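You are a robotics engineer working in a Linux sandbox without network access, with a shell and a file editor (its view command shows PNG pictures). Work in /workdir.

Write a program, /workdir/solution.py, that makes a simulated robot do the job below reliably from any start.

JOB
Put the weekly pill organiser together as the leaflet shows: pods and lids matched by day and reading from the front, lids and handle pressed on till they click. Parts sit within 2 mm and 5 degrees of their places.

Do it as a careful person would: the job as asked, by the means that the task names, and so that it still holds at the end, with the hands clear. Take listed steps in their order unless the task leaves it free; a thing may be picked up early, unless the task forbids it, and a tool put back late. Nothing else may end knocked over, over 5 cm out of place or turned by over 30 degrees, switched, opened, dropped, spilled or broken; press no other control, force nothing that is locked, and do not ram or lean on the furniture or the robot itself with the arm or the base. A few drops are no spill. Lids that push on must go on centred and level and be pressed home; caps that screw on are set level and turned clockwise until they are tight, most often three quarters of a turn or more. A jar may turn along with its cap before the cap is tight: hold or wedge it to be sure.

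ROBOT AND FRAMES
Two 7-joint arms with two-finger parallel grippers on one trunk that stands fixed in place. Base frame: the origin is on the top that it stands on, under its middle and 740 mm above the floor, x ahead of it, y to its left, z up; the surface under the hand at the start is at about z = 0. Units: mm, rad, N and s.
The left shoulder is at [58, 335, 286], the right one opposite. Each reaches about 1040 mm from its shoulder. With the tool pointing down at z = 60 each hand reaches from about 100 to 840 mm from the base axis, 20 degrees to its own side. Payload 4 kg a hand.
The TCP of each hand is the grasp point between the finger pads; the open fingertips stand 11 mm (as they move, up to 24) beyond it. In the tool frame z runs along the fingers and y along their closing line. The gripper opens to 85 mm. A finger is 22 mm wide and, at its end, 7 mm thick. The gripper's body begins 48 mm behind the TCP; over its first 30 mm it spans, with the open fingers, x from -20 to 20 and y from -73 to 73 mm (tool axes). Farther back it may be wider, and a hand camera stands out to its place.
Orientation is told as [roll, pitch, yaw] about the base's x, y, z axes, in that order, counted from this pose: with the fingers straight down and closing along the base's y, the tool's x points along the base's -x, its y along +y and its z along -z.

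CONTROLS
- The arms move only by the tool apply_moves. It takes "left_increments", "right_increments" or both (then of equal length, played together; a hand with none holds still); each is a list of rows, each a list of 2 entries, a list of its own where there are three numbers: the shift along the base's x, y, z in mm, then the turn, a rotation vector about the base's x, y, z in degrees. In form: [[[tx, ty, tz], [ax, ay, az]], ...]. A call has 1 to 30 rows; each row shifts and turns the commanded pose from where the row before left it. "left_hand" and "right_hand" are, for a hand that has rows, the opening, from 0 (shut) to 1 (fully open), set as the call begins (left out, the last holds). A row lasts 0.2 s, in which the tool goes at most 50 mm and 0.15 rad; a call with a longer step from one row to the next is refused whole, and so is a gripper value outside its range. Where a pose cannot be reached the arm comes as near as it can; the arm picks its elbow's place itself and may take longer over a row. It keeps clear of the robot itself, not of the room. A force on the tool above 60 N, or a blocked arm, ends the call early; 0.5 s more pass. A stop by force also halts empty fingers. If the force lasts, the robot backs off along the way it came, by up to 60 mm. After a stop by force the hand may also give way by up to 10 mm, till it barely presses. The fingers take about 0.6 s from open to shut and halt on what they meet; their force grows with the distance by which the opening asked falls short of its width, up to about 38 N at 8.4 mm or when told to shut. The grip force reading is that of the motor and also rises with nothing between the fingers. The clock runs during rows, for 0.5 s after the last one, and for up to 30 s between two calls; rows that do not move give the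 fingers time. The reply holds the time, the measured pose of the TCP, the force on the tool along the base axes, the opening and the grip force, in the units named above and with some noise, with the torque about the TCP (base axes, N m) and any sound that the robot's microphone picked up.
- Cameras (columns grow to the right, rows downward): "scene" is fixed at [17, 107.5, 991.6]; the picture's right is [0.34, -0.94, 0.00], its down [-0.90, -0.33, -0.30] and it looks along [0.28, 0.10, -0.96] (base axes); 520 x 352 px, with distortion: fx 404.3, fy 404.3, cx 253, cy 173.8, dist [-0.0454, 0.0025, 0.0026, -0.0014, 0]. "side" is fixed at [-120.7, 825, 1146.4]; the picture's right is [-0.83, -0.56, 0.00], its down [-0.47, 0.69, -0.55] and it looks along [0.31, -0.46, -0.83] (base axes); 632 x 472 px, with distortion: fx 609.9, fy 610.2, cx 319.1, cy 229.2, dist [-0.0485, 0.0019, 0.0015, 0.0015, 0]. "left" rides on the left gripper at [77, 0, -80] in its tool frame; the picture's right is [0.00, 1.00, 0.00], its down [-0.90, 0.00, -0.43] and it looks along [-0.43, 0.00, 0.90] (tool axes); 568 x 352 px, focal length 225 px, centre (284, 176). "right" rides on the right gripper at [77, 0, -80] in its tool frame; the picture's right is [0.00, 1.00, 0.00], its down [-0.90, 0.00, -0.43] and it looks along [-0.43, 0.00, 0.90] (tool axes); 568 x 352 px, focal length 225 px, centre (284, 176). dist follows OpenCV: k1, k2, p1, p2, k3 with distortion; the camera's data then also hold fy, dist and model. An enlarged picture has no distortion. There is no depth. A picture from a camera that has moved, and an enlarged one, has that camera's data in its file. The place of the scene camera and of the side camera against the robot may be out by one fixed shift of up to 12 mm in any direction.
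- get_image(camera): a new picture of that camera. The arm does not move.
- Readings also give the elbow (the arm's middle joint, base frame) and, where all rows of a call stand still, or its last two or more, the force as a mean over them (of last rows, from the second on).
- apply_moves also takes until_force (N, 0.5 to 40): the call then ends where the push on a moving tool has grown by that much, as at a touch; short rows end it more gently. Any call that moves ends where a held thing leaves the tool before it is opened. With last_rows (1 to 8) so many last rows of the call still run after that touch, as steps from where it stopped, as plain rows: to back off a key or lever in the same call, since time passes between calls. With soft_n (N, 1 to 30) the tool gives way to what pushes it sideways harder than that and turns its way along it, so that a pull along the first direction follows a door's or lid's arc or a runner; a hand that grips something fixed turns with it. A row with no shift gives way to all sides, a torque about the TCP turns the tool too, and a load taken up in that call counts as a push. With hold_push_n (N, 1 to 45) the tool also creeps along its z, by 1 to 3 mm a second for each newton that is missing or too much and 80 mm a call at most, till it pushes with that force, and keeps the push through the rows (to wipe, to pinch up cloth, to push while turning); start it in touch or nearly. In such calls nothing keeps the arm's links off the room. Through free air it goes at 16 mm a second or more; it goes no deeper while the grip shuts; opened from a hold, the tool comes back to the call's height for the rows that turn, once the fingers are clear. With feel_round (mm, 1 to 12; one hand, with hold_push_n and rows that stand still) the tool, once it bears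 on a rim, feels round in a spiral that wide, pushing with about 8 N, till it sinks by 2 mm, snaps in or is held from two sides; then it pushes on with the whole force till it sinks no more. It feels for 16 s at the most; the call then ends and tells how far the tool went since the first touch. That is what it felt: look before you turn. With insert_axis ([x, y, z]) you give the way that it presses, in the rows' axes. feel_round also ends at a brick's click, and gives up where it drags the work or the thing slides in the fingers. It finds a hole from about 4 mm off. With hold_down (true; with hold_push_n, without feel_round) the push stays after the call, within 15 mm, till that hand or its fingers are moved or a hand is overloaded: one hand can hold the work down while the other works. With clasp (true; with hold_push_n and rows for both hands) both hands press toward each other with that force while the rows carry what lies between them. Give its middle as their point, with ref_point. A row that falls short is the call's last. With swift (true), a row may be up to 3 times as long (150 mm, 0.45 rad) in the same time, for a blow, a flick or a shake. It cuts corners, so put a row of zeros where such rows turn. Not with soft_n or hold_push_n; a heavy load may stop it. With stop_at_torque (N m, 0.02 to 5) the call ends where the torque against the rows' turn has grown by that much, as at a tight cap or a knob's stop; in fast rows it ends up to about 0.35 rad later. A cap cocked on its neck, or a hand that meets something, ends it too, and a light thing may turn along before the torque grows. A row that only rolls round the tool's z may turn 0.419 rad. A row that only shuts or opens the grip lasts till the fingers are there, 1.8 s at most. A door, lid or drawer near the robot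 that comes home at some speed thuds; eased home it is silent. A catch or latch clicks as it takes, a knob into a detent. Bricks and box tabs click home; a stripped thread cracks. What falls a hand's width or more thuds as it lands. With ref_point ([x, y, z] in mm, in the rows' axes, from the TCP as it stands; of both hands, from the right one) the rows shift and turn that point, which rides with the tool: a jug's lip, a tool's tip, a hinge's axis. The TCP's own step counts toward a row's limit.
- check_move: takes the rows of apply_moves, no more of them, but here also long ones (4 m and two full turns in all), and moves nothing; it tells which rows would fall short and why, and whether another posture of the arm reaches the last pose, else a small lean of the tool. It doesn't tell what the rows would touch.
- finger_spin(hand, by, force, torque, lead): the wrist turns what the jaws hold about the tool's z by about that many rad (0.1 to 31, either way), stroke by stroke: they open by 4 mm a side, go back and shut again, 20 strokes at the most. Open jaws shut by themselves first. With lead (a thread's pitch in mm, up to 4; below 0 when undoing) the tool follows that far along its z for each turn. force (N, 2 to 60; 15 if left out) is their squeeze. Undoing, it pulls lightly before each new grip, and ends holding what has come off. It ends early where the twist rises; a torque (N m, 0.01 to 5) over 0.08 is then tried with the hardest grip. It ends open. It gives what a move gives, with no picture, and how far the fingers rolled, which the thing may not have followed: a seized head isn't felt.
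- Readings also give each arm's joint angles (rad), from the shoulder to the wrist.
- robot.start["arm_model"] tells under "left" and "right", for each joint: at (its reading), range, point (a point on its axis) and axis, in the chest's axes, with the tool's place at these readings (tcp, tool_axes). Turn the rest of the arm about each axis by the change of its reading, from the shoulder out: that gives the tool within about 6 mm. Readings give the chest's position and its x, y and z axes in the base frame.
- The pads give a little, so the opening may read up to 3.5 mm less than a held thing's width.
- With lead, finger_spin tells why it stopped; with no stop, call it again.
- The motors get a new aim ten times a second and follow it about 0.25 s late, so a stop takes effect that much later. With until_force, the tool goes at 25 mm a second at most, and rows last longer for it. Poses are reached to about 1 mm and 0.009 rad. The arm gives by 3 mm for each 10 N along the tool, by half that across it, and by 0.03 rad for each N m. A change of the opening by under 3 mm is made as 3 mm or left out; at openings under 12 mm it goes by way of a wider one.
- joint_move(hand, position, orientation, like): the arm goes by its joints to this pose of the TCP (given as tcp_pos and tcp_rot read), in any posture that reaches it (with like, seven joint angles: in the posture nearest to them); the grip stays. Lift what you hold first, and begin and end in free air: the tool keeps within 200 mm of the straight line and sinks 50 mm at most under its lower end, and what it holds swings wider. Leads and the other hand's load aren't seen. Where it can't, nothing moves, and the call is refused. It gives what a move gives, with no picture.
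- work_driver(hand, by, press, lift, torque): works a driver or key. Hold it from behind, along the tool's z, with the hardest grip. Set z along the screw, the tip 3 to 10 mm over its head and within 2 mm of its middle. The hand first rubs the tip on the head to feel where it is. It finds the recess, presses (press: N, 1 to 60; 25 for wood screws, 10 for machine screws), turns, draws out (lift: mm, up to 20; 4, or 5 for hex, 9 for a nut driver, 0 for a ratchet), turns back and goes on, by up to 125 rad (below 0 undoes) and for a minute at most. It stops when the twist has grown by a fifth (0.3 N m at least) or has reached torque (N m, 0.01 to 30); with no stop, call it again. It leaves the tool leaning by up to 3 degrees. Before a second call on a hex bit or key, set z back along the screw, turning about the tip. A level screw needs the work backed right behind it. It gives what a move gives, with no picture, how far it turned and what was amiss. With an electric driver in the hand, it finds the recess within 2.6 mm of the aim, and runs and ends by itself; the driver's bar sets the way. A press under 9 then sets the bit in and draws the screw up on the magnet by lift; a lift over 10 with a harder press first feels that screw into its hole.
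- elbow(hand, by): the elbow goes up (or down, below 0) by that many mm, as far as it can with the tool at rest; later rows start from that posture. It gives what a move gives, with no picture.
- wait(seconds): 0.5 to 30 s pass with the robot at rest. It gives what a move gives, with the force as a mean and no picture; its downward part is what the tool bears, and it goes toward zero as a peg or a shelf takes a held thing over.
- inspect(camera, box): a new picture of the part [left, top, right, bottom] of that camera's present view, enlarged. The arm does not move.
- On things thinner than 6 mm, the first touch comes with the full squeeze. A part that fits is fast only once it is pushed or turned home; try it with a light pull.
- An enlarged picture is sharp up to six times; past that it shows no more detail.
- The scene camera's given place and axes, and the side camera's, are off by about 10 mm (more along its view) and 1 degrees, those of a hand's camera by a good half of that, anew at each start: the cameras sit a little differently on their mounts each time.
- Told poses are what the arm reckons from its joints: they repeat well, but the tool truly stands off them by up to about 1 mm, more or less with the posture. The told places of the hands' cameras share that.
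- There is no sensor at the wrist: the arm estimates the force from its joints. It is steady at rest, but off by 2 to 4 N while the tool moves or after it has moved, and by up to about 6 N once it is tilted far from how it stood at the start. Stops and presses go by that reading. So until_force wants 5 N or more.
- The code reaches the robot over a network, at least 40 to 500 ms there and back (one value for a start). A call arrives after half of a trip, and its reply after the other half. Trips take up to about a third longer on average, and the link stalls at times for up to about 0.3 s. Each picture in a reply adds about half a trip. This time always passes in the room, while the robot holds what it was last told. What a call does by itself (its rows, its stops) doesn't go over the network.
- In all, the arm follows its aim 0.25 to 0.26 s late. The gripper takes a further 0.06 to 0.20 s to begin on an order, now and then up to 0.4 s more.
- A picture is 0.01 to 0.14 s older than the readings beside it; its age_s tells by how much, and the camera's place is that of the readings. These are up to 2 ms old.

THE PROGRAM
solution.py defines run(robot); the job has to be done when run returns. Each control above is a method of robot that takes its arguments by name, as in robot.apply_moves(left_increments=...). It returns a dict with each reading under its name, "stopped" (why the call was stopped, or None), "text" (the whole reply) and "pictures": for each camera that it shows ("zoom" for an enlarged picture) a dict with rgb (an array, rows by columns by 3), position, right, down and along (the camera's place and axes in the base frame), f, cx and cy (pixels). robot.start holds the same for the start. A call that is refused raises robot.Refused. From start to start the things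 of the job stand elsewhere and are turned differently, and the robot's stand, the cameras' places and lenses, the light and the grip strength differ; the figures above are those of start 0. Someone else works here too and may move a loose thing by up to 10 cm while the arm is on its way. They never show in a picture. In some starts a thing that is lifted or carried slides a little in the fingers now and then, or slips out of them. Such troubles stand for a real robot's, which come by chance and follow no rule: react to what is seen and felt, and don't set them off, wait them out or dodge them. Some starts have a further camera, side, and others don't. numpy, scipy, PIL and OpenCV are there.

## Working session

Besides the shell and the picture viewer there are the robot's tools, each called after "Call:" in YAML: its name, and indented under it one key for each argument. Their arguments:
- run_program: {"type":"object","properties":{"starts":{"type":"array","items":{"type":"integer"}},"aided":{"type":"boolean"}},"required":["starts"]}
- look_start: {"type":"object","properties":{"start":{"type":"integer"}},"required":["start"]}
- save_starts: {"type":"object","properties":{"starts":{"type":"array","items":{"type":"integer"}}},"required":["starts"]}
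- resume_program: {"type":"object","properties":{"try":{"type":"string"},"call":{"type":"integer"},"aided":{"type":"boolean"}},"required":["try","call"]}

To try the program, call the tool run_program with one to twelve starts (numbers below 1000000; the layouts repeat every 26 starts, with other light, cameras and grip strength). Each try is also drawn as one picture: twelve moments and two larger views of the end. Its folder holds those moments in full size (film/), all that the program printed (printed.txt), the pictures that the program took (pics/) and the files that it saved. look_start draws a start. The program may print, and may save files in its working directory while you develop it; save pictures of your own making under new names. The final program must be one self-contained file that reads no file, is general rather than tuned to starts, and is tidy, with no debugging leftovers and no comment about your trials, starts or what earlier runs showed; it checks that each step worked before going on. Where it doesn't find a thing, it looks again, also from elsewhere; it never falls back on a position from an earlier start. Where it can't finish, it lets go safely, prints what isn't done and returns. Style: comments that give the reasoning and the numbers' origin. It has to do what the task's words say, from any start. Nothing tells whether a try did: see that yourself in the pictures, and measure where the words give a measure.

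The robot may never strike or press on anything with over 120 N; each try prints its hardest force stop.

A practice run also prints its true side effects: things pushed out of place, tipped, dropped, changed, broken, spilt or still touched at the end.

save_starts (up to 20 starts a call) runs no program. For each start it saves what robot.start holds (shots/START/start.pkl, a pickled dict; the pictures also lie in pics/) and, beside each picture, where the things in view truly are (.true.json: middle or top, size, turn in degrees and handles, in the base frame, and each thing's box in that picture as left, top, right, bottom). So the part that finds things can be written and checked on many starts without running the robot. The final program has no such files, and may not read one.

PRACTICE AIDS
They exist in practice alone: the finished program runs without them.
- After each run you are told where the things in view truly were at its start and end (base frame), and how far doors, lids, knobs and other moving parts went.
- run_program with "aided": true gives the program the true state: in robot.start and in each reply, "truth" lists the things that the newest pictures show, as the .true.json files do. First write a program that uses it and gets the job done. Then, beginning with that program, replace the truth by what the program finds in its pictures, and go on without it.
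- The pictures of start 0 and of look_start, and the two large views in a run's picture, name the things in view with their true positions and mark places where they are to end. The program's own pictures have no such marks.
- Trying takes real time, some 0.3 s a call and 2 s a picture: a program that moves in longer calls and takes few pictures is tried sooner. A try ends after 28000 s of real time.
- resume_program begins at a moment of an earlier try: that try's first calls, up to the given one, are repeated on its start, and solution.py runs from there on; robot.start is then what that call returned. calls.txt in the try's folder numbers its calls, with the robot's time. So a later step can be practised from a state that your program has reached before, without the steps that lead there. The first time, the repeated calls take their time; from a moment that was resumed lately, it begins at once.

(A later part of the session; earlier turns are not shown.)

```bash
cd /workdir; sed -n 1800,2170p solution.py; cat /tmp/m.py
```

```text
        eyes = []
        for height in (200, 260, 260) * (part.local is not None):
            over = part.surroundings(0) * (1, 1, 0) + 50 * Z  # above the lids, which would hide it
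            if arm := self.face_anew(over, height, eyes, part, apart=130):
                yield arm.look()
        yield from self.tour(SURVEY + FURTHER)

    def seek(self, part):
        """Finds a part anew. One that has been seen before may have fallen since."""
        views, tried = [], []
        for view in self.search(part):
            views = views[-3:] + [view]
            if part.local is None or part.kind == "caddy":
                found = self.find(part, [view])
            elif len(views) < 3:
                continue
            elif part.kind == "handle":
                found = self.find(part, views)
            else:
                found = self.lies_on_pod(part, views) or self.examine(part, views, tried)
            if found:
                return
        raise Trouble(f"the {part.name} is nowhere to be seen")

    def lies_on_pod(self, part, views):
        """Tries the seat for a lid that was lost just over it."""
        seat = self.caddy.pose @ part.seat
        return (part.kind == "lid" and np.linalg.norm((part.pose - seat)[:2, 3]) < 50
                and self.adopt(part, [find_on_pod(part, seat, views, self.things(part))]))

    def examine(self, part, views, tried):
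        """Looks from all sides at the likeliest spot not yet tried for a pod or lid."""
        others = [thing.hollowed() for thing in self.things(part)]
        points = grid(*[np.arange(-304, 305, 8)] * 2, (8, 20, 34, 48)).reshape(-1, 3)
        nearness = 1 / (1 + (np.linalg.norm(points, axis=1) / 150) ** 2)
        points += part.centre * (1, 1, 0)
        shares = stray_share(part, views, others, points) * (self.free_around(points, part) > 3)
        for spot in tried:
            shares[np.linalg.norm(points - spot, axis=1) < 55] = 0
        if shares.max() < 0.15 or len(tried) >= 5:
            return False
        tried.append(spot := points[(shares * nearness ** 2).argmax()])

        def aslant(view):
            return 0.6 < unit(view.eye - spot)[2] < 0.88

        eyes, close = [], []
        for _ in range(4):
            if arm := self.face_anew(spot[None] + 5 * Z, 130, eyes, part, aslant, 150):
                close.append(arm.look(spot + corners(box(45, 45, 20))))
        if len(close) < 2:
            return False
        points = spot + grid(*[np.arange(-24, 25, 4)] * 3).reshape(-1, 3)
        shares = stray_share(part, close, others, points) * (self.free_around(points, part) > 3)
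        return self.adopt(part, [find_fallen(part, points[shares.argmax()], close, others)])

    def face_anew(self, points, height, eyes, part, wanted=lambda view: True, apart=90):
        """Takes either camera to a place apart from the eyes so far; returns its arm."""
        def good(view):
            sight = np.linspace(points.mean(0), view.eye, 12)[3:]
            return (wanted(view) and all(np.linalg.norm(view.eye - eye) > apart for eye in eyes)
                    and self.room.distance(sight).min() > 10)

        for arm in list(self.arms):
            if self.face(arm, points, height, good, part):
                eyes.append(arm.view_from(arm.pose).eye)
                return arm
        return None

    def notice(self, view):
        """Notes the loose parts that a picture no longer shows in their places."""
        for part in self.things(self.caddy):
            if (part.carrier is None and gap(view.pose, part.pose)[0] < 400
                    and view.sees(part.surroundings(0), self.things(part)).sum() > 3
                    and self.room.distance(np.linspace(part.centre, view.eye, 20)).min() > 10
                    and not colour_matches(part, [view], self.things())):
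                part.lose()

    def locate_caddy(self, view):
        """Measures the caddy afresh: it is loose, and each arm sees it a little elsewhere."""
        if not (self.track(self.caddy, [view]) or self.find(self.caddy, [view])):
            self.caddy.lose()
            raise Trouble("the caddy is no longer where it was")

    def read(self, part):
        """Looks closely at a pod or lid and turns its pose so that the front is right."""
        def shows_print(view):
            toward = unit(apply(inverse(part.pose), view.eye))
            return abs(toward[1]) > 0.4 if part.kind == "pod" else toward[2] > 0.75

        eyes, misses = [], 0
        while len(eyes) < 5 and misses < 2:
            points = apply(part.pose, grid([-14, 0, 14], [-26, 26], [16]).reshape(-1, 3))
            if not (arm := self.face_anew(points, 170, eyes, part, shows_print)):
                break
            if part.carrier:
                self.locate_caddy(arm.look())
            view = arm.look(part.surroundings(12))
            if not self.track(part, [view]) or detail_on_top(part, [view], self.things()) < PLAIN:
                misses += 1
            elif vote := front_vote(part, view, self.things()):
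                if vote < 0:
                    part.pose = part.pose @ HALF_TURN
                part.was_read = True
                return True
        return False

    def take(self, arm, part, grip):
        """Grips a part, with a last look just before the fingers go down."""
        def give_up(why):
            part.lose()
            raise Trouble(why)

        self.engage(arm)
        arm.set_opening(grip.width + grip.room)
        sizes = STANDING
        if part.kind == "handle" and self.gauge(arm, part):
            sizes = SIDEWAYS
        elif part.kind == "handle" and part.was_read:
            give_up("the handle's ends are no longer where they were")
        planned = part.pose
        way = way_in(planned @ grip.tool)
        self.travel(arm, shifted(planned @ grip.tool, way * APPROACH))
        self.notice(view := arm.look())
        if part.in_doubt or not self.track(part, [view], sizes) or gap(part.pose, planned)[0] > 8:
            give_up(f"the {part.name} is no longer where it was")
        if part.lies_flat:
            part.pose = part.grounded(part.pose)
        goal = part.pose @ grip.tool
        slow_from = APPROACH if part.up[2] < 1 else BITE[part.kind] + 8
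        arm.follow([shifted(goal, way * slow_from)], step=12)
        if arm.lower(goal) > 2.5:
            give_up("the fingers met something on their way down")
        arm.set_opening(0)
        if abs(arm.opening - grip.width) > 4:
            give_up(f"the fingers shut to {arm.opening:.0f} mm on the {part.name}")
        part.hand_to(arm)
        arm.load, arm.span = part, arm.opening
        # The pads have centred and squared it.
        rotation, pinched = grip.tool[:3, :3].T, apply(grip.tool, PADS)
        rotation = turn(np.cross(rotation @ nearest_axis(rotation[1]), Y)) @ rotation
        part.local = frame(apply(part.local, pinched) * (1, 0, 1), rotation) @ frame(-pinched)

    def measure_load(self, arm, view):
        """Fits the load's pose in the fingers; tells whether it could."""
        part, taken, fits = arm.load, arm.load.pose, []
        # It stays put or slides down under its weight; anything else has to fit clearly better.
        for sag, sizes in ((0, SLID), (4, SLID), (8, SLID), (2, TWISTED)):
            part.pose = shifted(taken, -sag * Z)
            if agreement := self.track(part, [view], sizes):
                fits.append((0.06 * len(fits) - agreement, part.pose))
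        part.pose = cheapest(fits)[0][1] if fits else taken
        # One picture tells depth and pitch to 0.7 mm and 1 degree: less well than the grip does.
        sunk, pitched = abs((part.pose - taken)[2, 3]), gap(taken, part.pose)[1]
        if sunk < (4 if part.kind == "handle" else 2) and pitched < 2.5 * DEG:
            part.pose = taken
            self.track(part, [view], GRIPPED)
        return bool(fits)

    def release(self, arm, carrier):
        part, arm.load = arm.load, None
        part.hand_to(carrier)
        arm.set_opening(arm.opening + FINGER_ROOM)
        arm.back_off(-APPROACH * arm.aim[:3, 2])

    def set_down(self, arm, spot):
        """Puts the load on the table, which it finds by touch."""
        part = arm.load
        self.travel(arm, shifted(spot @ inverse(part.local), Z * APPROACH))
        measured = self.measure_load(arm, arm.look(part.surroundings(8)))
        goal = spot @ inverse(part.local)
        arm.follow([shifted(goal, Z * (15 if measured else APPROACH))], step=12)
        left = arm.lower(shifted(goal, -5 * Z)) - 5
        self.release(arm, None)
        part.pose = part.grounded(part.pose)
        if left > 4 or not measured:
            part.lose()

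    def line_up(self, arm):
        """Holds the load over its place, measures both and returns the tool's pose at the seat."""
        part = arm.load
        pod = self.parts[part.day] if part.kind == "lid" else None

        def goal():
            seat = self.caddy.pose @ part.seat
            if pod:  # it has a little play in its bay
                seat = flat(*pod.centre[:2], seat[2, 3], yaw_of(pod.pose))
            return seat @ inverse(part.local)

        for _ in range(4):
            expected = goal()
            aside = -20 * unit(expected[:3, 0] * (1, 1, 0)) * bool(pod)  # to uncover the pod
            self.travel(arm, shifted(expected, Z * APPROACH + aside))
            whole = close = arm.look()
            if part.day is not None:
                close = arm.look(np.concatenate([p.surroundings(6) for p in (part, pod) if p]))
            if not self.measure_load(arm, close):
                raise Trouble(f"the {part.name} has shifted in the fingers")
            if pod and front_vote(part, close, self.things()) < 0:
                part.was_read = False
                raise Trouble(f"the {part.name} is held back to front")
            self.locate_caddy(whole)
            if pod:
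                pod.local = pod.seat
                self.track(pod, [close], (1, 1, 0, 0, 0, 0.02))
            if gap(expected, goal())[0] < 5 and gap(expected, goal())[1] < 4 * DEG:
                return goal()
        raise Trouble(f"the {part.name} can't be lined up with its place")

    def insert(self, arm):
        """Lowers the load into its place and presses it home."""
        part, snaps = arm.load, arm.snaps

        def above():
            return arm.pose[2, 3] - goal[2, 3]

        def home():
            return above() < 3 if part.kind == "pod" else arm.snaps > snaps

        def push(rim):
            """The full force waits till it is in: before that it would twist it in the pads."""
            if not home():
                arm.press(PRESS[part.kind if above() < rim else "pod"])

        for slid in ATTEMPTS[part.kind]:
            goal = shifted(self.line_up(arm), slid * self.caddy.pose[:3, 0])
            arm.follow([shifted(goal, Z * APPROACH)],
                       [shifted(goal, Z * (12 if part.kind == "lid" else 22))], step=12)
            arm.lower(shifted(goal, -3 * Z))
            # A light push takes it off a chamfer; on the rim the hand has to feel round.
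            push(RIM[part.kind])
            if not home():
                arm.press(min(PRESS[part.kind], 18), feel_round=3)
            push(RIM[part.kind] + 2)  # it may be in after all: a slide of 2 mm goes unseen
            if home():
                held_at = arm.pose
                self.release(arm, self.caddy)
                if part.kind != "pod":
                    self.secure(arm, part, held_at, home)
                return
            arm.back_off(Z * APPROACH, 20)
        if part.kind == "lid":  # drawn back, it may have lifted its pod, which is checked again
            self.parts[part.day].done = False
        raise Trouble(f"the {part.name} doesn't go in")

    def secure(self, arm, part, held_at, home):
        """Presses a part again, with shut fingers, if it has popped out on being let go."""
        for _ in range(2):
            if not home():
                arm.set_opening(0)
                arm.follow([shifted(held_at, Z * 30)])
                arm.lower(held_at)
                arm.press(PRESS[part.kind])
                arm.back_off(Z * APPROACH, 10)
        if not home():
            part.lose()
            raise Trouble(f"the {part.name} doesn't stay on")

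    def check_pod(self, pod):
        """A pod doesn't click: looks whether it stays in its bay and reads from the front."""
        pod.local = pod.seat
        if not (seen := self.read(pod)):  # something may hide both its ends
            self.face(self.active, pod.centre[None] + 16 * Z, 150)
            self.locate_caddy(view := self.active.look())
            seen = self.track(pod, [view])
        distance, angle = gap(pod.local, pod.seat)
        if not seen or distance > 3 or angle > 5 * DEG:
            pod.lose()
            raise Trouble(f"the {pod.name} doesn't sit right")
        pod.local = pod.seat

    def next_plan(self, part):
        """The next carry that brings a part nearer to its seat."""
        planner = Planner(self, part)
        if not part.stands:
            plan = planner.to_table()
        elif part.day is not None and not (part.was_read or self.read(part)):
            handle = self.parts[-1]
            if box_distance(handle.bounds, apply(inverse(handle.pose), part.centre)) > 25:
                part.lose()
                raise Trouble(f"the {part.name}'s print can't be read")
            plan = Planner(self, handle).to_table(None, part.centre)  # it stands over the print
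        elif not (plan := planner.to_seat()) and not planner.seat_is_open():
            plan = planner.to_clear(planner.seat) or Planner(self, self.caddy).to_slide(
                lambda pose: self.free_around(apply(pose @ part.seat, [130 * Z]))[0])
        plan = plan or planner.to_clear(part.pose)
        if not plan:
            raise Trouble(f"no grip on the {part.name} is free")
        return plan

    def advance(self, part):
        """Takes the next step for a part's sake: a search, a carry or a check."""
        if not self.surveyed:
            self.survey()
        for lost in [self.caddy] + self.parts:
            if lost.in_doubt:
                self.seek(lost)
        if part.carrier is not self.caddy:
            plan = self.next_plan(part)
            try:
                self.carry(*plan)
            except Trouble:
                plan.part.failures[hold_of(plan.arm, plan.grip)] += 1
                raise
        if part.carrier is self.caddy:
            if part.kind == "pod":
                self.check_pod(part)
            part.done = True

    def carry(self, part, arm, grip, spot):
        """Brings a part to a spot on the table or to its seat. The caddy is slid, not lifted."""
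        self.take(arm, part, grip)
        if part is self.caddy:
            arm.follow([shifted(spot @ inverse(part.local), Z)], step=5)
            self.release(arm, None)
            return
        arm.back_off(way_in(arm.aim) * APPROACH, 20)
        if spot is None:
            self.insert(arm)
        else:
            self.set_down(arm, spot)

    def to_do(self):
        return [part for part in self.parts if not part.done]

    def assemble(self):
        """Puts the parts in, in the leaflet's order, and starts over on one that goes wrong."""
        tally = Counter()
        while self.to_do():
            part = self.to_do()[0]
            tally[part] += 1
            if tally[part] > 20:
                raise Trouble(f"the {part.name} gets no nearer to its place")
            try:
                self.advance(part)
            except (Trouble, self.robot.Refused) as trouble:
                print(f"{part.name}: {trouble}")
                self.let_go(self.active)
                tally[part, str(trouble)] += 1
                if tally[part, str(trouble)] > 3:
                    raise

    def let_go(self, arm):
        """Leaves the hand empty and in free air, whatever went wrong."""
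        with suppress(Trouble):
            if arm.load and arm.load is not self.caddy:
                if plan := Planner(self, arm.load).to_table():
                    self.set_down(arm, plan.spot)
        if part := arm.load:
            arm.load = None
            part.lose()
        if part or arm.pose[2, 3] < 100:
            arm.set_opening(arm.opening + FINGER_ROOM)
            arm.back_off(Z * APPROACH)


def run(robot):
    job = Job(robot)
    try:
        job.assemble()
        print("The organiser is together.")
    except (Trouble, robot.Refused) as trouble:
        print(f"Stopped: {trouble}. Not in place:", ", ".join(part.name for part in job.to_do()))
    with suppress(Trouble, robot.Refused):
        job.park(job.active)
import numpy as np
# caddy x y yaw | pods MON..SUN (the lids were reported at the same x, y) | handle
D={136:"185 136 90 179 28 179 64 179 100 179 136 179 172 179 208 180 243 179 136",
162:"187 134 90 181 26 181 61 181 98 181 134 181 170 182 206 182 242 181 134",
145:"213 -298 83 195 -404 199 -369 203 -333 207 -297 211 -261 216 -225 220 -190 207 -297",
118:"224 284 -119 283 375 265 344 247 313 229 281 212 249 194 218 177 187 230 281",
122:"234 -30 -7 127 -10 163 -15 199 -19 235 -24 270 -28 306 -33 342 -37 234 -24",
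124:"179 153 174 285 136 250 140 214 144 178 148 143 152 107 156 71 160 178 148",
125:"305 111 78 278 7 286 42 293 77 300 112 307 148 314 183 322 219 300 113",
128:"197 121 -68 163 224 176 190 189 157 203 123 216 90 229 56 243 22 203 123",
123:"326 -56 -98 348 50 343 15 338 -22 332 -57 327 -92 322 -128 317 -164 332 -57",
106:"262 181 -89 266 289 267 253 268 217 268 181 269 145 270 109 271 73 268 181",
107:"173 117 -4 66 131 102 128 138 126 173 123 209 121 246 118 282 115 174 123",
113:"208 11 137 284 -66 257 -42 231 -17 204 7 178 32 151 55 125 80 204 7"}
for s,t in D.items():
    v=np.array(t.split(),float); p=v[3::2]+1j*v[4::2]
    seats=v[0]+1j*v[1]+np.exp(1j*np.radians(v[2]))*(np.r_[36*(np.arange(7)-3),0]+6j)
    print(s,round(abs(p-seats).max(),1),end=' | ')
```

Call:
run_program:
  starts: [188,171,144,150,130,131,133,135,138,140,147,153]

```text
start 188: the program ran to its end; ended at 876 s after 668 calls; force stops 0; side effects: none; picture: runs/028_start188/film.png
truly, at the start (base frame, mm): pill caddy middle [154.0, 117.0, 9.0], turned 90.0 degrees; red day pod middle [138.0, 411.0, 14.0], turned -88.0 degrees; orange day pod middle [530.0, 467.0, 14.0], turned -63.0 degrees; yellow day pod middle [255.0, 370.0, 14.0], turned -77.0 degrees; green day pod middle [278.0, 498.0, 14.0], turned -68.0 degrees; blue day pod middle [352.0, 512.0, 14.0], turned -61.0 degrees; purple day pod middle [307.0, 278.0, 14.0], turned -120.0 degrees; pink day pod middle [392.0, 439.0, 14.0], turned 7.0 degrees; red pod lid middle [325.0, -95.0, 7.0], turned 96.0 degrees; orange pod lid middle [341.0, 121.0, 7.0], turned -80.0 degrees; yellow pod lid middle [357.0, 49.0, 7.0], turned -79.0 degrees; green pod lid middle [240.0, 8.0, 7.0], turned -109.0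 degrees; blue pod lid middle [451.0, -12.0, 7.0], turned -68.0 degrees; purple pod lid middle [472.0, -83.0, 7.0], turned -59.0 degrees; pink pod lid middle [172.0, -101.0, 7.0], turned -117.0 degrees; caddy handle middle [447.0, 187.0, 32.0], turned -102.0 degrees
truly, at the end (base frame, mm): pill caddy middle [186.0, 135.0, 9.0], turned 90.0 degrees; red day pod middle [180.0, 27.0, 19.0], turned 90.0 degrees; orange day pod middle [181.0, 63.0, 19.0], turned 90.0 degrees; yellow day pod middle [181.0, 99.0, 19.0], turned 90.0 degrees; green day pod middle [181.0, 135.0, 19.0], turned 90.0 degrees; blue day pod middle [181.0, 171.0, 19.0], turned 90.0 degrees; purple day pod middle [180.0, 207.0, 19.0], turned 90.0 degrees; pink day pod middle [181.0, 242.0, 19.0], turned 90.0 degrees; red pod lid middle [180.0, 27.0, 35.0], turned 90.0 degrees; orange pod lid middle [181.0, 63.0, 35.0], turned 90.0 degrees; yellow pod lid middle [181.0, 99.0, 35.0], turned 90.0 degrees; green pod lid middle [181.0, 135.0, 35.0], turned 90.0 degrees; blue pod lid middle [181.0, 171.0, 35.0], turned 90.0 degrees; purple pod lid middle [180.0, 207.0, 35.0], turned 90.0 degrees; pink pod lid middle [181.0, 242.0, 35.0], turned 90.0 degrees; caddy handle middle [180.0, 135.0, 37.0], turned -90.0 degrees
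SUN pod: the SUN pod is no longer where it was
The organiser is together.

start 171: the program ran to its end; ended at 3190 s after 10242 calls; force stops 0; side effects: none; picture: runs/028_start171/film.png
truly, at the start (base frame, mm): pill caddy middle [175.0, -300.0, 9.0], turned 83.0 degrees; red day pod middle [212.0, -31.0, 14.0], turned -55.0 degrees; orange day pod middle [537.0, -40.0, 14.0], turned -111.0 degrees; yellow day pod middle [221.0, -93.0, 14.0], turned -92.0 degrees; green day pod middle [331.0, -24.0, 14.0], turned -66.0 degrees; blue day pod middle [454.0, -7.0, 14.0], turned -100.0 degrees; purple day pod middle [396.0, -207.0, 14.0], turned 0.0 degrees; pink day pod middle [353.0, -124.0, 14.0], turned -70.0 degrees; red pod lid middle [322.0, -624.0, 7.0], turned -129.0 degrees; orange pod lid middle [432.0, -423.0, 7.0], turned -64.0 degrees; yellow pod lid middle [168.0, -500.0, 7.0], turned -115.0 degrees; green pod lid middle [286.0, -444.0, 7.0], turned -83.0 degrees; blue pod lid middle [400.0, -510.0, 7.0], turned -51.0 degrees; purple pod lid middle [494.0, -578.0, 7.0], turned -88.0 degrees; pink pod lid middle [234.0, -603.0, 7.0], turned -85.0 degrees; caddy handle middle [343.0, -323.0, 32.0], turned -88.0 degrees
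truly, at the end (base frame, mm): pill caddy middle [175.0, -300.0, 9.0], turned 83.0 degrees; red day pod middle [212.0, -31.0, 14.0], turned -55.0 degrees; orange day pod middle [537.0, -40.0, 14.0], turned -111.0 degrees; yellow day pod middle [221.0, -93.0, 14.0], turned -92.0 degrees; green day pod middle [331.0, -24.0, 14.0], turned -66.0 degrees; blue day pod middle [454.0, -7.0, 14.0], turned -100.0 degrees; purple day pod middle [396.0, -207.0, 14.0], turned 0.0 degrees; pink day pod middle [353.0, -124.0, 14.0], turned -70.0 degrees; red pod lid middle [322.0, -624.0, 7.0], turned -129.0 degrees; orange pod lid middle [432.0, -423.0, 7.0], turned -64.0 degrees; yellow pod lid middle [150.0, -540.0, 7.0], turned -150.0 degrees; green pod lid middle [286.0, -444.0, 7.0], turned -83.0 degrees; blue pod lid middle [400.0, -510.0, 7.0], turned -51.0 degrees; purple pod lid middle [494.0, -578.0, 7.0], turned -88.0 degrees; pink pod lid middle [234.0, -603.0, 7.0], turned -85.0 degrees; caddy handle middle [343.0, -323.0, 32.0], turned -88.0 degrees
MON pod: no grip on the MON pod is free
MON pod: no grip on the MON pod is free
MON pod: no grip on the MON pod is free
MON pod: no grip on the MON pod is free
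Stopped: no grip on the MON pod is free. Not in place: MON pod, TUE pod, WED pod, THU pod, FRI pod, SAT pod, SUN pod, MON lid, TUE lid, WED lid, THU lid, FRI lid, SAT lid, SUN lid, handle

start 144: the program ran to its end; ended at 855 s after 598 calls; force stops 0; side effects: none; picture: runs/028_start144/film.png
truly, at the start (base frame, mm): pill caddy middle [226.0, 283.0, 9.0], turned -119.0 degrees; red day pod middle [372.0, 527.0, 14.0], turned 59.0 degrees; orange day pod middle [623.0, 299.0, 14.0], turned -119.0 degrees; yellow day pod middle [383.0, 250.0, 14.0], turned -145.0 degrees; green day pod middle [404.0, 437.0, 14.0], turned -51.0 degrees; blue day pod middle [505.0, 388.0, 14.0], turned -114.0 degrees; purple day pod middle [427.0, 355.0, 14.0], turned -123.0 degrees; pink day pod middle [512.0, 262.0, 14.0], turned -146.0 degrees; red pod lid middle [97.0, 19.0, 7.0], turned -117.0 degrees; orange pod lid middle [265.0, -17.0, 7.0], turned 145.0 degrees; yellow pod lid middle [83.0, 126.0, 7.0], turned -122.0 degrees; green pod lid middle [202.0, 29.0, 7.0], turned -111.0 degrees; blue pod lid middle [227.0, -118.0, 7.0], turned -106.0 degrees; purple pod lid middle [147.0, -58.0, 7.0], turned -112.0 degrees; pink pod lid middle [7.0, 154.0, 7.0], turned 68.0 degrees; caddy handle middle [396.0, 120.0, 32.0], turned -149.0 degrees
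truly, at the end (base frame, mm): pill caddy middle [227.0, 284.0, 9.0], turned -119.0 degrees; red day pod middle [285.0, 376.0, 19.0], turned -119.0 degrees; orange day pod middle [267.0, 344.0, 19.0], turned -119.0 degrees; yellow day pod middle [250.0, 313.0, 19.0], turned -119.0 degrees; green day pod middle [233.0, 281.0, 19.0], turned -119.0 degrees; blue day pod middle [215.0, 250.0, 19.0], turned -119.0 degrees; purple day pod middle [197.0, 218.0, 19.0], turned -119.0 degrees; pink day pod middle [180.0, 187.0, 19.0], turned -119.0 degrees; red pod lid middle [285.0, 376.0, 35.0], turned -119.0 degrees; orange pod lid middle [267.0, 344.0, 35.0], turned -119.0 degrees; yellow pod lid middle [250.0, 313.0, 35.0], turned -119.0 degrees; green pod lid middle [233.0, 281.0, 35.0], turned -119.0 degrees; blue pod lid middle [215.0, 250.0, 35.0], turned -119.0 degrees; purple pod lid middle [197.0, 218.0, 35.0], turned -119.0 degrees; pink pod lid middle [180.0, 187.0, 35.0], turned -119.0 degrees; caddy handle middle [233.0, 281.0, 37.0], turned -119.0 degrees
The organiser is together.

start 150: the program ran to its end; ended at 1360 s after 827 calls; force stops 0; side effects: none; picture: runs/028_start150/film.png
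truly, at the start (base frame, mm): pill caddy middle [171.0, 159.0, 9.0], turned 175.0 degrees; red day pod middle [166.0, 314.0, 14.0], turned -96.0 degrees; orange day pod middle [505.0, 391.0, 14.0], turned -131.0 degrees; yellow day pod middle [143.0, 254.0, 14.0], turned -116.0 degrees; green day pod middle [267.0, 409.0, 14.0], turned -115.0 degrees; blue day pod middle [352.0, 372.0, 14.0], turned -100.0 degrees; purple day pod middle [281.0, 304.0, 14.0], turned -109.0 degrees; pink day pod middle [460.0, 262.0, 14.0], turned -121.0 degrees; red pod lid middle [333.0, -200.0, 7.0], turned -120.0 degrees; orange pod lid middle [478.0, 6.0, 7.0], turned -104.0 degrees; yellow pod lid middle [119.0, -6.0, 7.0], turned -76.0 degrees; green pod lid middle [206.0, 13.0, 7.0], turned -76.0 degrees; blue pod lid middle [490.0, -163.0, 7.0], turned -69.0 degrees; purple pod lid middle [302.0, -39.0, 7.0], turned -101.0 degrees; pink pod lid middle [144.0, -163.0, 7.0], turned -75.0 degrees; caddy handle middle [418.0, 72.0, 32.0], turned -87.0 degrees
truly, at the end (base frame, mm): pill caddy middle [171.0, 159.0, 9.0], turned 174.0 degrees; red day pod middle [278.0, 142.0, 19.0], turned 174.0 degrees; orange day pod middle [242.0, 146.0, 19.0], turned 174.0 degrees; yellow day pod middle [206.0, 150.0, 19.0], turned 174.0 degrees; green day pod middle [170.0, 153.0, 19.0], turned 174.0 degrees; blue day pod middle [134.0, 157.0, 19.0], turned 174.0 degrees; purple day pod middle [98.0, 160.0, 19.0], turned 174.0 degrees; pink day pod middle [63.0, 164.0, 19.0], turned 174.0 degrees; red pod lid middle [278.0, 142.0, 35.0], turned 174.0 degrees; orange pod lid middle [242.0, 146.0, 35.0], turned 174.0 degrees; yellow pod lid middle [206.0, 150.0, 35.0], turned 174.0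 degrees; green pod lid middle [170.0, 153.0, 35.0], turned 174.0 degrees; blue pod lid middle [134.0, 157.0, 35.0], turned 174.0 degrees; purple pod lid middle [98.0, 160.0, 35.0], turned 174.0 degrees; pink pod lid middle [63.0, 164.0, 35.0], turned 174.0 degrees; caddy handle middle [170.0, 153.0, 37.0], turned 174.0 degrees
SUN pod: the SUN pod is no longer where it was
SUN lid: the SUN lid slipped out of the fingers
The organiser is together.

start 130: the program ran to its end; ended at 953 s after 646 calls; force stops 0; side effects: none; picture: runs/028_start130/film.png
truly, at the start (base frame, mm): pill caddy middle [202.0, 222.0, 9.0], turned -87.0 degrees; red day pod middle [161.0, 487.0, 14.0], turned -11.0 degrees; orange day pod middle [497.0, 470.0, 14.0], turned -89.0 degrees; yellow day pod middle [232.0, 412.0, 14.0], turned -87.0 degrees; green day pod middle [275.0, 478.0, 14.0], turned -70.0 degrees; blue day pod middle [293.0, 551.0, 14.0], turned -70.0 degrees; purple day pod middle [340.0, 407.0, 14.0], turned -90.0 degrees; pink day pod middle [350.0, 473.0, 14.0], turned -75.0 degrees; red pod lid middle [324.0, -116.0, 7.0], turned -126.0 degrees; orange pod lid middle [415.0, 53.0, 7.0], turned -102.0 degrees; yellow pod lid middle [168.0, -5.0, 7.0], turned -68.0 degrees; green pod lid middle [338.0, -8.0, 7.0], turned -58.0 degrees; blue pod lid middle [494.0, -59.0, 7.0], turned -16.0 degrees; purple pod lid middle [489.0, 24.0, 7.0], turned -97.0 degrees; pink pod lid middle [251.0, -102.0, 7.0], turned -97.0 degrees; caddy handle middle [353.0, 234.0, 32.0], turned 111.0 degrees
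truly, at the end (base frame, mm): pill caddy middle [196.0, 224.0, 9.0], turned -87.0 degrees; red day pod middle [197.0, 332.0, 19.0], turned -87.0 degrees; orange day pod middle [199.0, 296.0, 19.0], turned -87.0 degrees; yellow day pod middle [201.0, 260.0, 19.0], turned -87.0 degrees; green day pod middle [202.0, 224.0, 19.0], turned -87.0 degrees; blue day pod middle [204.0, 188.0, 19.0], turned -87.0 degrees; purple day pod middle [206.0, 152.0, 19.0], turned -87.0 degrees; pink day pod middle [208.0, 116.0, 19.0], turned -87.0 degrees; red pod lid middle [197.0, 332.0, 35.0], turned -87.0 degrees; orange pod lid middle [199.0, 296.0, 35.0], turned -87.0 degrees; yellow pod lid middle [201.0, 260.0, 35.0], turned -87.0 degrees; green pod lid middle [202.0, 224.0, 35.0], turned -88.0 degrees; blue pod lid middle [204.0, 188.0, 35.0], turned -87.0 degrees; purple pod lid middle [206.0, 152.0, 35.0], turned -88.0 degrees; pink pod lid middle [208.0, 116.0, 35.0], turned -87.0 degrees; caddy handle middle [202.0, 224.0, 37.0], turned 93.0 degrees
MON pod: the MON pod is no longer where it was
The organiser is together.

start 131: the program ran to its end; ended at 1006 s after 533 calls; force stops 0; side effects: none; picture: runs/028_start131/film.png
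truly, at the start (base frame, mm): pill caddy middle [215.0, -55.0, 9.0], turned 170.0 degrees; red day pod middle [188.0, 294.0, 14.0], turned -148.0 degrees; orange day pod middle [480.0, 233.0, 14.0], turned 37.0 degrees; yellow day pod middle [136.0, 154.0, 14.0], turned -59.0 degrees; green day pod middle [270.0, 285.0, 14.0], turned -93.0 degrees; blue day pod middle [363.0, 338.0, 14.0], turned -66.0 degrees; purple day pod middle [226.0, 101.0, 14.0], turned -118.0 degrees; pink day pod middle [294.0, 198.0, 14.0], turned -71.0 degrees; red pod lid middle [328.0, -285.0, 7.0], turned -114.0 degrees; orange pod lid middle [425.0, -171.0, 7.0], turned -72.0 degrees; yellow pod lid middle [138.0, -164.0, 7.0], turned -90.0 degrees; green pod lid middle [235.0, -175.0, 7.0], turned -53.0 degrees; blue pod lid middle [518.0, -236.0, 7.0], turned -71.0 degrees; purple pod lid middle [418.0, -269.0, 7.0], turned -92.0 degrees; pink pod lid middle [246.0, -314.0, 7.0], turned 0.0 degrees; caddy handle middle [409.0, 15.0, 32.0], turned -94.0 degrees
truly, at the end (base frame, mm): pill caddy middle [217.0, -53.0, 9.0], turned 169.0 degrees; red day pod middle [322.0, -79.0, 19.0], turned 169.0 degrees; orange day pod middle [287.0, -73.0, 19.0], turned 169.0 degrees; yellow day pod middle [252.0, -66.0, 19.0], turned 169.0 degrees; green day pod middle [216.0, -59.0, 19.0], turned 168.0 degrees; blue day pod middle [181.0, -52.0, 19.0], turned 169.0 degrees; purple day pod middle [146.0, -45.0, 19.0], turned 168.0 degrees; red pod lid middle [322.0, -79.0, 35.0], turned 169.0 degrees; orange pod lid middle [287.0, -73.0, 35.0], turned 169.0 degrees; yellow pod lid middle [252.0, -66.0, 35.0], turned 169.0 degrees; green pod lid middle [216.0, -59.0, 35.0], turned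 168.0 degrees; blue pod lid middle [181.0, -52.0, 35.0], turned 169.0 degrees; purple pod lid middle [146.0, -45.0, 35.0], turned 168.0 degrees; pink pod lid middle [110.0, -38.0, 35.0], turned 169.0 degrees; caddy handle middle [216.0, -59.0, 37.0], turned -11.0 degrees; powder pot middle [294.0, 690.0, 25.0], turned -90.0 degrees
SAT lid: the SAT lid slipped out of the fingers
The organiser is together.

start 133: the program ran to its end; ended at 1016 s after 710 calls; force stops 0; side effects: none; picture: runs/028_start133/film.png
truly, at the start (base frame, mm): pill caddy middle [173.0, 118.0, 9.0], turned -4.0 degrees; red day pod middle [177.0, 358.0, 14.0], turned -79.0 degrees; orange day pod middle [443.0, 361.0, 14.0], turned -71.0 degrees; yellow day pod middle [71.0, 227.0, 14.0], turned -95.0 degrees; green day pod middle [274.0, 402.0, 14.0], turned 146.0 degrees; blue day pod middle [352.0, 392.0, 14.0], turned -86.0 degrees; purple day pod middle [315.0, 238.0, 14.0], turned -95.0 degrees; pink day pod middle [311.0, 293.0, 14.0], turned -82.0 degrees; red pod lid middle [289.0, -213.0, 7.0], turned -85.0 degrees; orange pod lid middle [262.0, -31.0, 7.0], turned -110.0 degrees; yellow pod lid middle [119.0, -38.0, 7.0], turned -118.0 degrees; green pod lid middle [345.0, -48.0, 7.0], turned -119.0 degrees; blue pod lid middle [351.0, -117.0, 7.0], turned -84.0 degrees; purple pod lid middle [429.0, -187.0, 7.0], turned -125.0 degrees; pink pod lid middle [140.0, -210.0, 7.0], turned -57.0 degrees; caddy handle middle [411.0, 77.0, 32.0], turned -93.0 degrees
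truly, at the end (base frame, mm): pill caddy middle [174.0, 118.0, 9.0], turned -5.0 degrees; red day pod middle [67.0, 133.0, 19.0], turned -4.0 degrees; orange day pod middle [103.0, 130.0, 19.0], turned -5.0 degrees; yellow day pod middle [139.0, 126.0, 19.0], turned -5.0 degrees; green day pod middle [175.0, 123.0, 19.0], turned -5.0 degrees; blue day pod middle [210.0, 120.0, 19.0], turned -5.0 degrees; purple day pod middle [246.0, 118.0, 19.0], turned -5.0 degrees; pink day pod middle [282.0, 114.0, 19.0], turned -5.0 degrees; red pod lid middle [67.0, 133.0, 35.0], turned -5.0 degrees; orange pod lid middle [103.0, 130.0, 35.0], turned -5.0 degrees; yellow pod lid middle [139.0, 126.0, 35.0], turned -5.0 degrees; green pod lid middle [175.0, 123.0, 35.0], turned -5.0 degrees; blue pod lid middle [210.0, 120.0, 35.0], turned -5.0 degrees; purple pod lid middle [246.0, 118.0, 35.0], turned -4.0 degrees; pink pod lid middle [282.0, 114.0, 35.0], turned -5.0 degrees; caddy handle middle [174.0, 124.0, 37.0], turned 175.0 degrees
MON pod: the right hand has no clear way
MON pod: the right hand has no clear way
FRI pod: the FRI pod is no longer where it was
The organiser is together.

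start 135: the program ran to its end; ended at 921 s after 549 calls; force stops 0; side effects: none; picture: runs/028_start135/film.png
truly, at the start (base frame, mm): pill caddy middle [232.0, 1.0, 9.0], turned -97.0 degrees; red day pod middle [122.0, 214.0, 14.0], turned -51.0 degrees; orange day pod middle [502.0, 284.0, 14.0], turned 66.0 degrees; yellow day pod middle [241.0, 203.0, 14.0], turned -88.0 degrees; green day pod middle [296.0, 310.0, 14.0], turned -132.0 degrees; blue day pod middle [407.0, 304.0, 14.0], turned -81.0 degrees; purple day pod middle [310.0, 200.0, 14.0], turned -170.0 degrees; pink day pod middle [413.0, 220.0, 14.0], turned -113.0 degrees; red pod lid middle [320.0, -264.0, 7.0], turned -99.0 degrees; orange pod lid middle [412.0, -213.0, 7.0], turned -92.0 degrees; yellow pod lid middle [124.0, -137.0, 7.0], turned -101.0 degrees; green pod lid middle [247.0, -196.0, 7.0], turned -96.0 degrees; blue pod lid middle [544.0, -258.0, 7.0], turned -20.0 degrees; purple pod lid middle [460.0, -283.0, 7.0], turned -119.0 degrees; pink pod lid middle [201.0, -314.0, 7.0], turned -73.0 degrees; caddy handle middle [406.0, -29.0, 32.0], turned -103.0 degrees
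truly, at the end (base frame, mm): pill caddy middle [232.0, 2.0, 9.0], turned -97.0 degrees; red day pod middle [251.0, 109.0, 19.0], turned -97.0 degrees; orange day pod middle [247.0, 73.0, 19.0], turned -97.0 degrees; yellow day pod middle [243.0, 37.0, 19.0], turned -97.0 degrees; green day pod middle [239.0, 1.0, 19.0], turned -97.0 degrees; blue day pod middle [234.0, -34.0, 19.0], turned -97.0 degrees; purple day pod middle [230.0, -70.0, 19.0], turned -97.0 degrees; pink day pod middle [225.0, -106.0, 19.0], turned -97.0 degrees; red pod lid middle [251.0, 109.0, 35.0], turned -97.0 degrees; orange pod lid middle [247.0, 73.0, 35.0], turned -97.0 degrees; yellow pod lid middle [243.0, 37.0, 35.0], turned -97.0 degrees; green pod lid middle [239.0, 1.0, 35.0], turned -97.0 degrees; blue pod lid middle [234.0, -34.0, 35.0], turned -97.0 degrees; purple pod lid middle [230.0, -70.0, 35.0], turned -97.0 degrees; pink pod lid middle [225.0, -106.0, 35.0], turned -97.0 degrees; caddy handle middle [238.0, 1.0, 37.0], turned -97.0 degrees
THU pod: the THU pod is no longer where it was
The organiser is together.

start 138: the program ran to its end; ended at 654 s after 492 calls; force stops 0; side effects: none; picture: runs/028_start138/film.png
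truly, at the start (base frame, mm): pill caddy middle [224.0, 12.0, 9.0], turned -49.0 degrees; red day pod middle [188.0, 286.0, 14.0], turned -66.0 degrees; orange day pod middle [489.0, 300.0, 14.0], turned -88.0 degrees; yellow day pod middle [209.0, 218.0, 14.0], turned -108.0 degrees; green day pod middle [281.0, 285.0, 14.0], turned -131.0 degrees; blue day pod middle [374.0, 283.0, 14.0], turned -110.0 degrees; purple day pod middle [328.0, 205.0, 14.0], turned -84.0 degrees; pink day pod middle [444.0, 212.0, 14.0], turned -107.0 degrees; red pod lid middle [312.0, -293.0, 7.0], turned -101.0 degrees; orange pod lid middle [472.0, -181.0, 7.0], turned -103.0 degrees; yellow pod lid middle [119.0, -172.0, 7.0], turned -91.0 degrees; green pod lid middle [249.0, -191.0, 7.0], turned -124.0 degrees; blue pod lid middle [487.0, -267.0, 7.0], turned -67.0 degrees; purple pod lid middle [369.0, -204.0, 7.0], turned -107.0 degrees; pink pod lid middle [220.0, -276.0, 7.0], turned -48.0 degrees; caddy handle middle [433.0, 30.0, 32.0], turned -84.0 degrees
truly, at the end (base frame, mm): pill caddy middle [225.0, 11.0, 9.0], turned -49.0 degrees; red day pod middle [159.0, 96.0, 19.0], turned -49.0 degrees; orange day pod middle [183.0, 69.0, 19.0], turned -49.0 degrees; yellow day pod middle [207.0, 42.0, 19.0], turned -49.0 degrees; green day pod middle [230.0, 15.0, 19.0], turned -49.0 degrees; blue day pod middle [254.0, -13.0, 19.0], turned -49.0 degrees; purple day pod middle [278.0, -40.0, 19.0], turned -49.0 degrees; pink day pod middle [301.0, -67.0, 19.0], turned -49.0 degrees; red pod lid middle [159.0, 96.0, 35.0], turned -49.0 degrees; orange pod lid middle [183.0, 69.0, 35.0], turned -49.0 degrees; yellow pod lid middle [207.0, 42.0, 35.0], turned -49.0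 degrees; green pod lid middle [230.0, 15.0, 35.0], turned -49.0 degrees; blue pod lid middle [254.0, -13.0, 35.0], turned -49.0 degrees; purple pod lid middle [278.0, -40.0, 35.0], turned -49.0 degrees; pink pod lid middle [301.0, -67.0, 35.0], turned -48.0 degrees; caddy handle middle [230.0, 15.0, 37.0], turned -49.0 degrees
The organiser is together.

start 140: the program ran to its end; ended at 774 s after 512 calls; force stops 0; side effects: none; picture: runs/028_start140/film.png
truly, at the start (base frame, mm): pill caddy middle [214.0, 58.0, 9.0], turned 33.0 degrees; red day pod middle [258.0, 290.0, 14.0], turned 166.0 degrees; orange day pod middle [542.0, 253.0, 14.0], turned -101.0 degrees; yellow day pod middle [170.0, 211.0, 14.0], turned 61.0 degrees; green day pod middle [321.0, 291.0, 14.0], turned -90.0 degrees; blue day pod middle [404.0, 267.0, 14.0], turned -53.0 degrees; purple day pod middle [305.0, 220.0, 14.0], turned -91.0 degrees; pink day pod middle [407.0, 165.0, 14.0], turned -82.0 degrees; red pod lid middle [334.0, -263.0, 7.0], turned -110.0 degrees; orange pod lid middle [406.0, -208.0, 7.0], turned -86.0 degrees; yellow pod lid middle [230.0, -133.0, 7.0], turned -62.0 degrees; green pod lid middle [338.0, -170.0, 7.0], turned -97.0 degrees; blue pod lid middle [509.0, -285.0, 7.0], turned -105.0 degrees; purple pod lid middle [407.0, -308.0, 7.0], turned -102.0 degrees; pink pod lid middle [181.0, -234.0, 7.0], turned -98.0 degrees; caddy handle middle [463.0, -10.0, 32.0], turned -106.0 degrees
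truly, at the end (base frame, mm): pill caddy middle [215.0, 58.0, 9.0], turned 32.0 degrees; red day pod middle [121.0, 5.0, 19.0], turned 32.0 degrees; orange day pod middle [151.0, 24.0, 19.0], turned 32.0 degrees; yellow day pod middle [182.0, 43.0, 19.0], turned 33.0 degrees; green day pod middle [212.0, 63.0, 19.0], turned 33.0 degrees; blue day pod middle [242.0, 83.0, 19.0], turned 32.0 degrees; purple day pod middle [273.0, 102.0, 19.0], turned 33.0 degrees; pink day pod middle [304.0, 121.0, 19.0], turned 33.0 degrees; red pod lid middle [121.0, 5.0, 35.0], turned 33.0 degrees; orange pod lid middle [151.0, 24.0, 35.0], turned 32.0 degrees; yellow pod lid middle [182.0, 43.0, 35.0], turned 33.0 degrees; green pod lid middle [212.0, 63.0, 35.0], turned 33.0 degrees; blue pod lid middle [242.0, 83.0, 35.0], turned 32.0 degrees; purple pod lid middle [273.0, 102.0, 35.0], turned 33.0 degrees; pink pod lid middle [304.0, 121.0, 35.0], turned 33.0 degrees; caddy handle middle [212.0, 63.0, 37.0], turned -148.0 degrees
The organiser is together.

start 147: the program ran to its end; ended at 877 s after 602 calls; force stops 0; side effects: none; picture: runs/028_start147/film.png
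truly, at the start (base frame, mm): pill caddy middle [329.0, -17.0, 9.0], turned -88.0 degrees; red day pod middle [136.0, 270.0, 14.0], turned -105.0 degrees; orange day pod middle [489.0, 275.0, 14.0], turned -68.0 degrees; yellow day pod middle [125.0, 137.0, 14.0], turned -86.0 degrees; green day pod middle [239.0, 206.0, 14.0], turned -94.0 degrees; blue day pod middle [298.0, 316.0, 14.0], turned -105.0 degrees; purple day pod middle [333.0, 211.0, 14.0], turned -75.0 degrees; pink day pod middle [457.0, 190.0, 14.0], turned -88.0 degrees; red pod lid middle [329.0, -266.0, 7.0], turned -109.0 degrees; orange pod lid middle [404.0, -220.0, 7.0], turned -82.0 degrees; yellow pod lid middle [243.0, -182.0, 7.0], turned -100.0 degrees; green pod lid middle [316.0, -201.0, 7.0], turned -85.0 degrees; blue pod lid middle [501.0, -250.0, 7.0], turned -72.0 degrees; purple pod lid middle [409.0, -317.0, 7.0], turned -103.0 degrees; pink pod lid middle [135.0, -274.0, 7.0], turned -81.0 degrees; caddy handle middle [440.0, -27.0, 32.0], turned -83.0 degrees
truly, at the end (base frame, mm): pill caddy middle [328.0, -17.0, 9.0], turned -91.0 degrees; red day pod middle [335.0, 92.0, 19.0], turned -91.0 degrees; orange day pod middle [334.0, 56.0, 19.0], turned -91.0 degrees; yellow day pod middle [334.0, 19.0, 19.0], turned -90.0 degrees; green day pod middle [334.0, -17.0, 19.0], turned -91.0 degrees; blue day pod middle [334.0, -53.0, 19.0], turned -91.0 degrees; purple day pod middle [333.0, -89.0, 19.0], turned -91.0 degrees; pink day pod middle [333.0, -125.0, 19.0], turned -91.0 degrees; red pod lid middle [335.0, 92.0, 35.0], turned -91.0 degrees; orange pod lid middle [334.0, 56.0, 35.0], turned -91.0 degrees; yellow pod lid middle [334.0, 19.0, 35.0], turned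 -91.0 degrees; green pod lid middle [334.0, -17.0, 35.0], turned -91.0 degrees; blue pod lid middle [334.0, -53.0, 35.0], turned -91.0 degrees; purple pod lid middle [333.0, -89.0, 35.0], turned -91.0 degrees; pink pod lid middle [333.0, -125.0, 35.0], turned -91.0 degrees; caddy handle middle [334.0, -17.0, 37.0], turned -91.0 degrees
SAT lid: the SAT lid slipped out of the fingers
SAT lid: the SAT lid is no longer where it was
The organiser is together.

start 153: the program ran to its end; ended at 832 s after 561 calls; force stops 0; side effects: none; picture: runs/028_start153/film.png
truly, at the start (base frame, mm): pill caddy middle [217.0, 54.0, 9.0], turned 126.0 degrees; red day pod middle [149.0, 255.0, 14.0], turned -110.0 degrees; orange day pod middle [477.0, 348.0, 14.0], turned -97.0 degrees; yellow day pod middle [222.0, 263.0, 14.0], turned -85.0 degrees; green day pod middle [265.0, 373.0, 14.0], turned -65.0 degrees; blue day pod middle [351.0, 321.0, 14.0], turned -76.0 degrees; purple day pod middle [328.0, 229.0, 14.0], turned -98.0 degrees; pink day pod middle [408.0, 261.0, 14.0], turned -94.0 degrees; red pod lid middle [336.0, -236.0, 7.0], turned -81.0 degrees; orange pod lid middle [394.0, -154.0, 7.0], turned 148.0 degrees; yellow pod lid middle [177.0, -154.0, 7.0], turned -106.0 degrees; green pod lid middle [299.0, -130.0, 7.0], turned -75.0 degrees; blue pod lid middle [532.0, -198.0, 7.0], turned -108.0 degrees; purple pod lid middle [406.0, -259.0, 7.0], turned -87.0 degrees; pink pod lid middle [186.0, -232.0, 7.0], turned 28.0 degrees; caddy handle middle [413.0, 55.0, 32.0], turned -98.0 degrees
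truly, at the end (base frame, mm): pill caddy middle [217.0, 53.0, 9.0], turned 127.0 degrees; red day pod middle [277.0, -37.0, 19.0], turned 127.0 degrees; orange day pod middle [256.0, -8.0, 19.0], turned 127.0 degrees; yellow day pod middle [234.0, 21.0, 19.0], turned 127.0 degrees; green day pod middle [212.0, 50.0, 19.0], turned 127.0 degrees; blue day pod middle [191.0, 79.0, 19.0], turned 127.0 degrees; purple day pod middle [169.0, 108.0, 19.0], turned 127.0 degrees; pink day pod middle [148.0, 137.0, 19.0], turned 127.0 degrees; red pod lid middle [277.0, -37.0, 35.0], turned 127.0 degrees; orange pod lid middle [256.0, -8.0, 35.0], turned 127.0 degrees; yellow pod lid middle [234.0, 21.0, 35.0], turned 126.0 degrees; green pod lid middle [212.0, 50.0, 35.0], turned 127.0 degrees; blue pod lid middle [191.0, 79.0, 35.0], turned 127.0 degrees; purple pod lid middle [169.0, 108.0, 35.0], turned 127.0 degrees; pink pod lid middle [148.0, 137.0, 35.0], turned 127.0 degrees; caddy handle middle [212.0, 50.0, 37.0], turned -53.0 degrees
The organiser is together.
```

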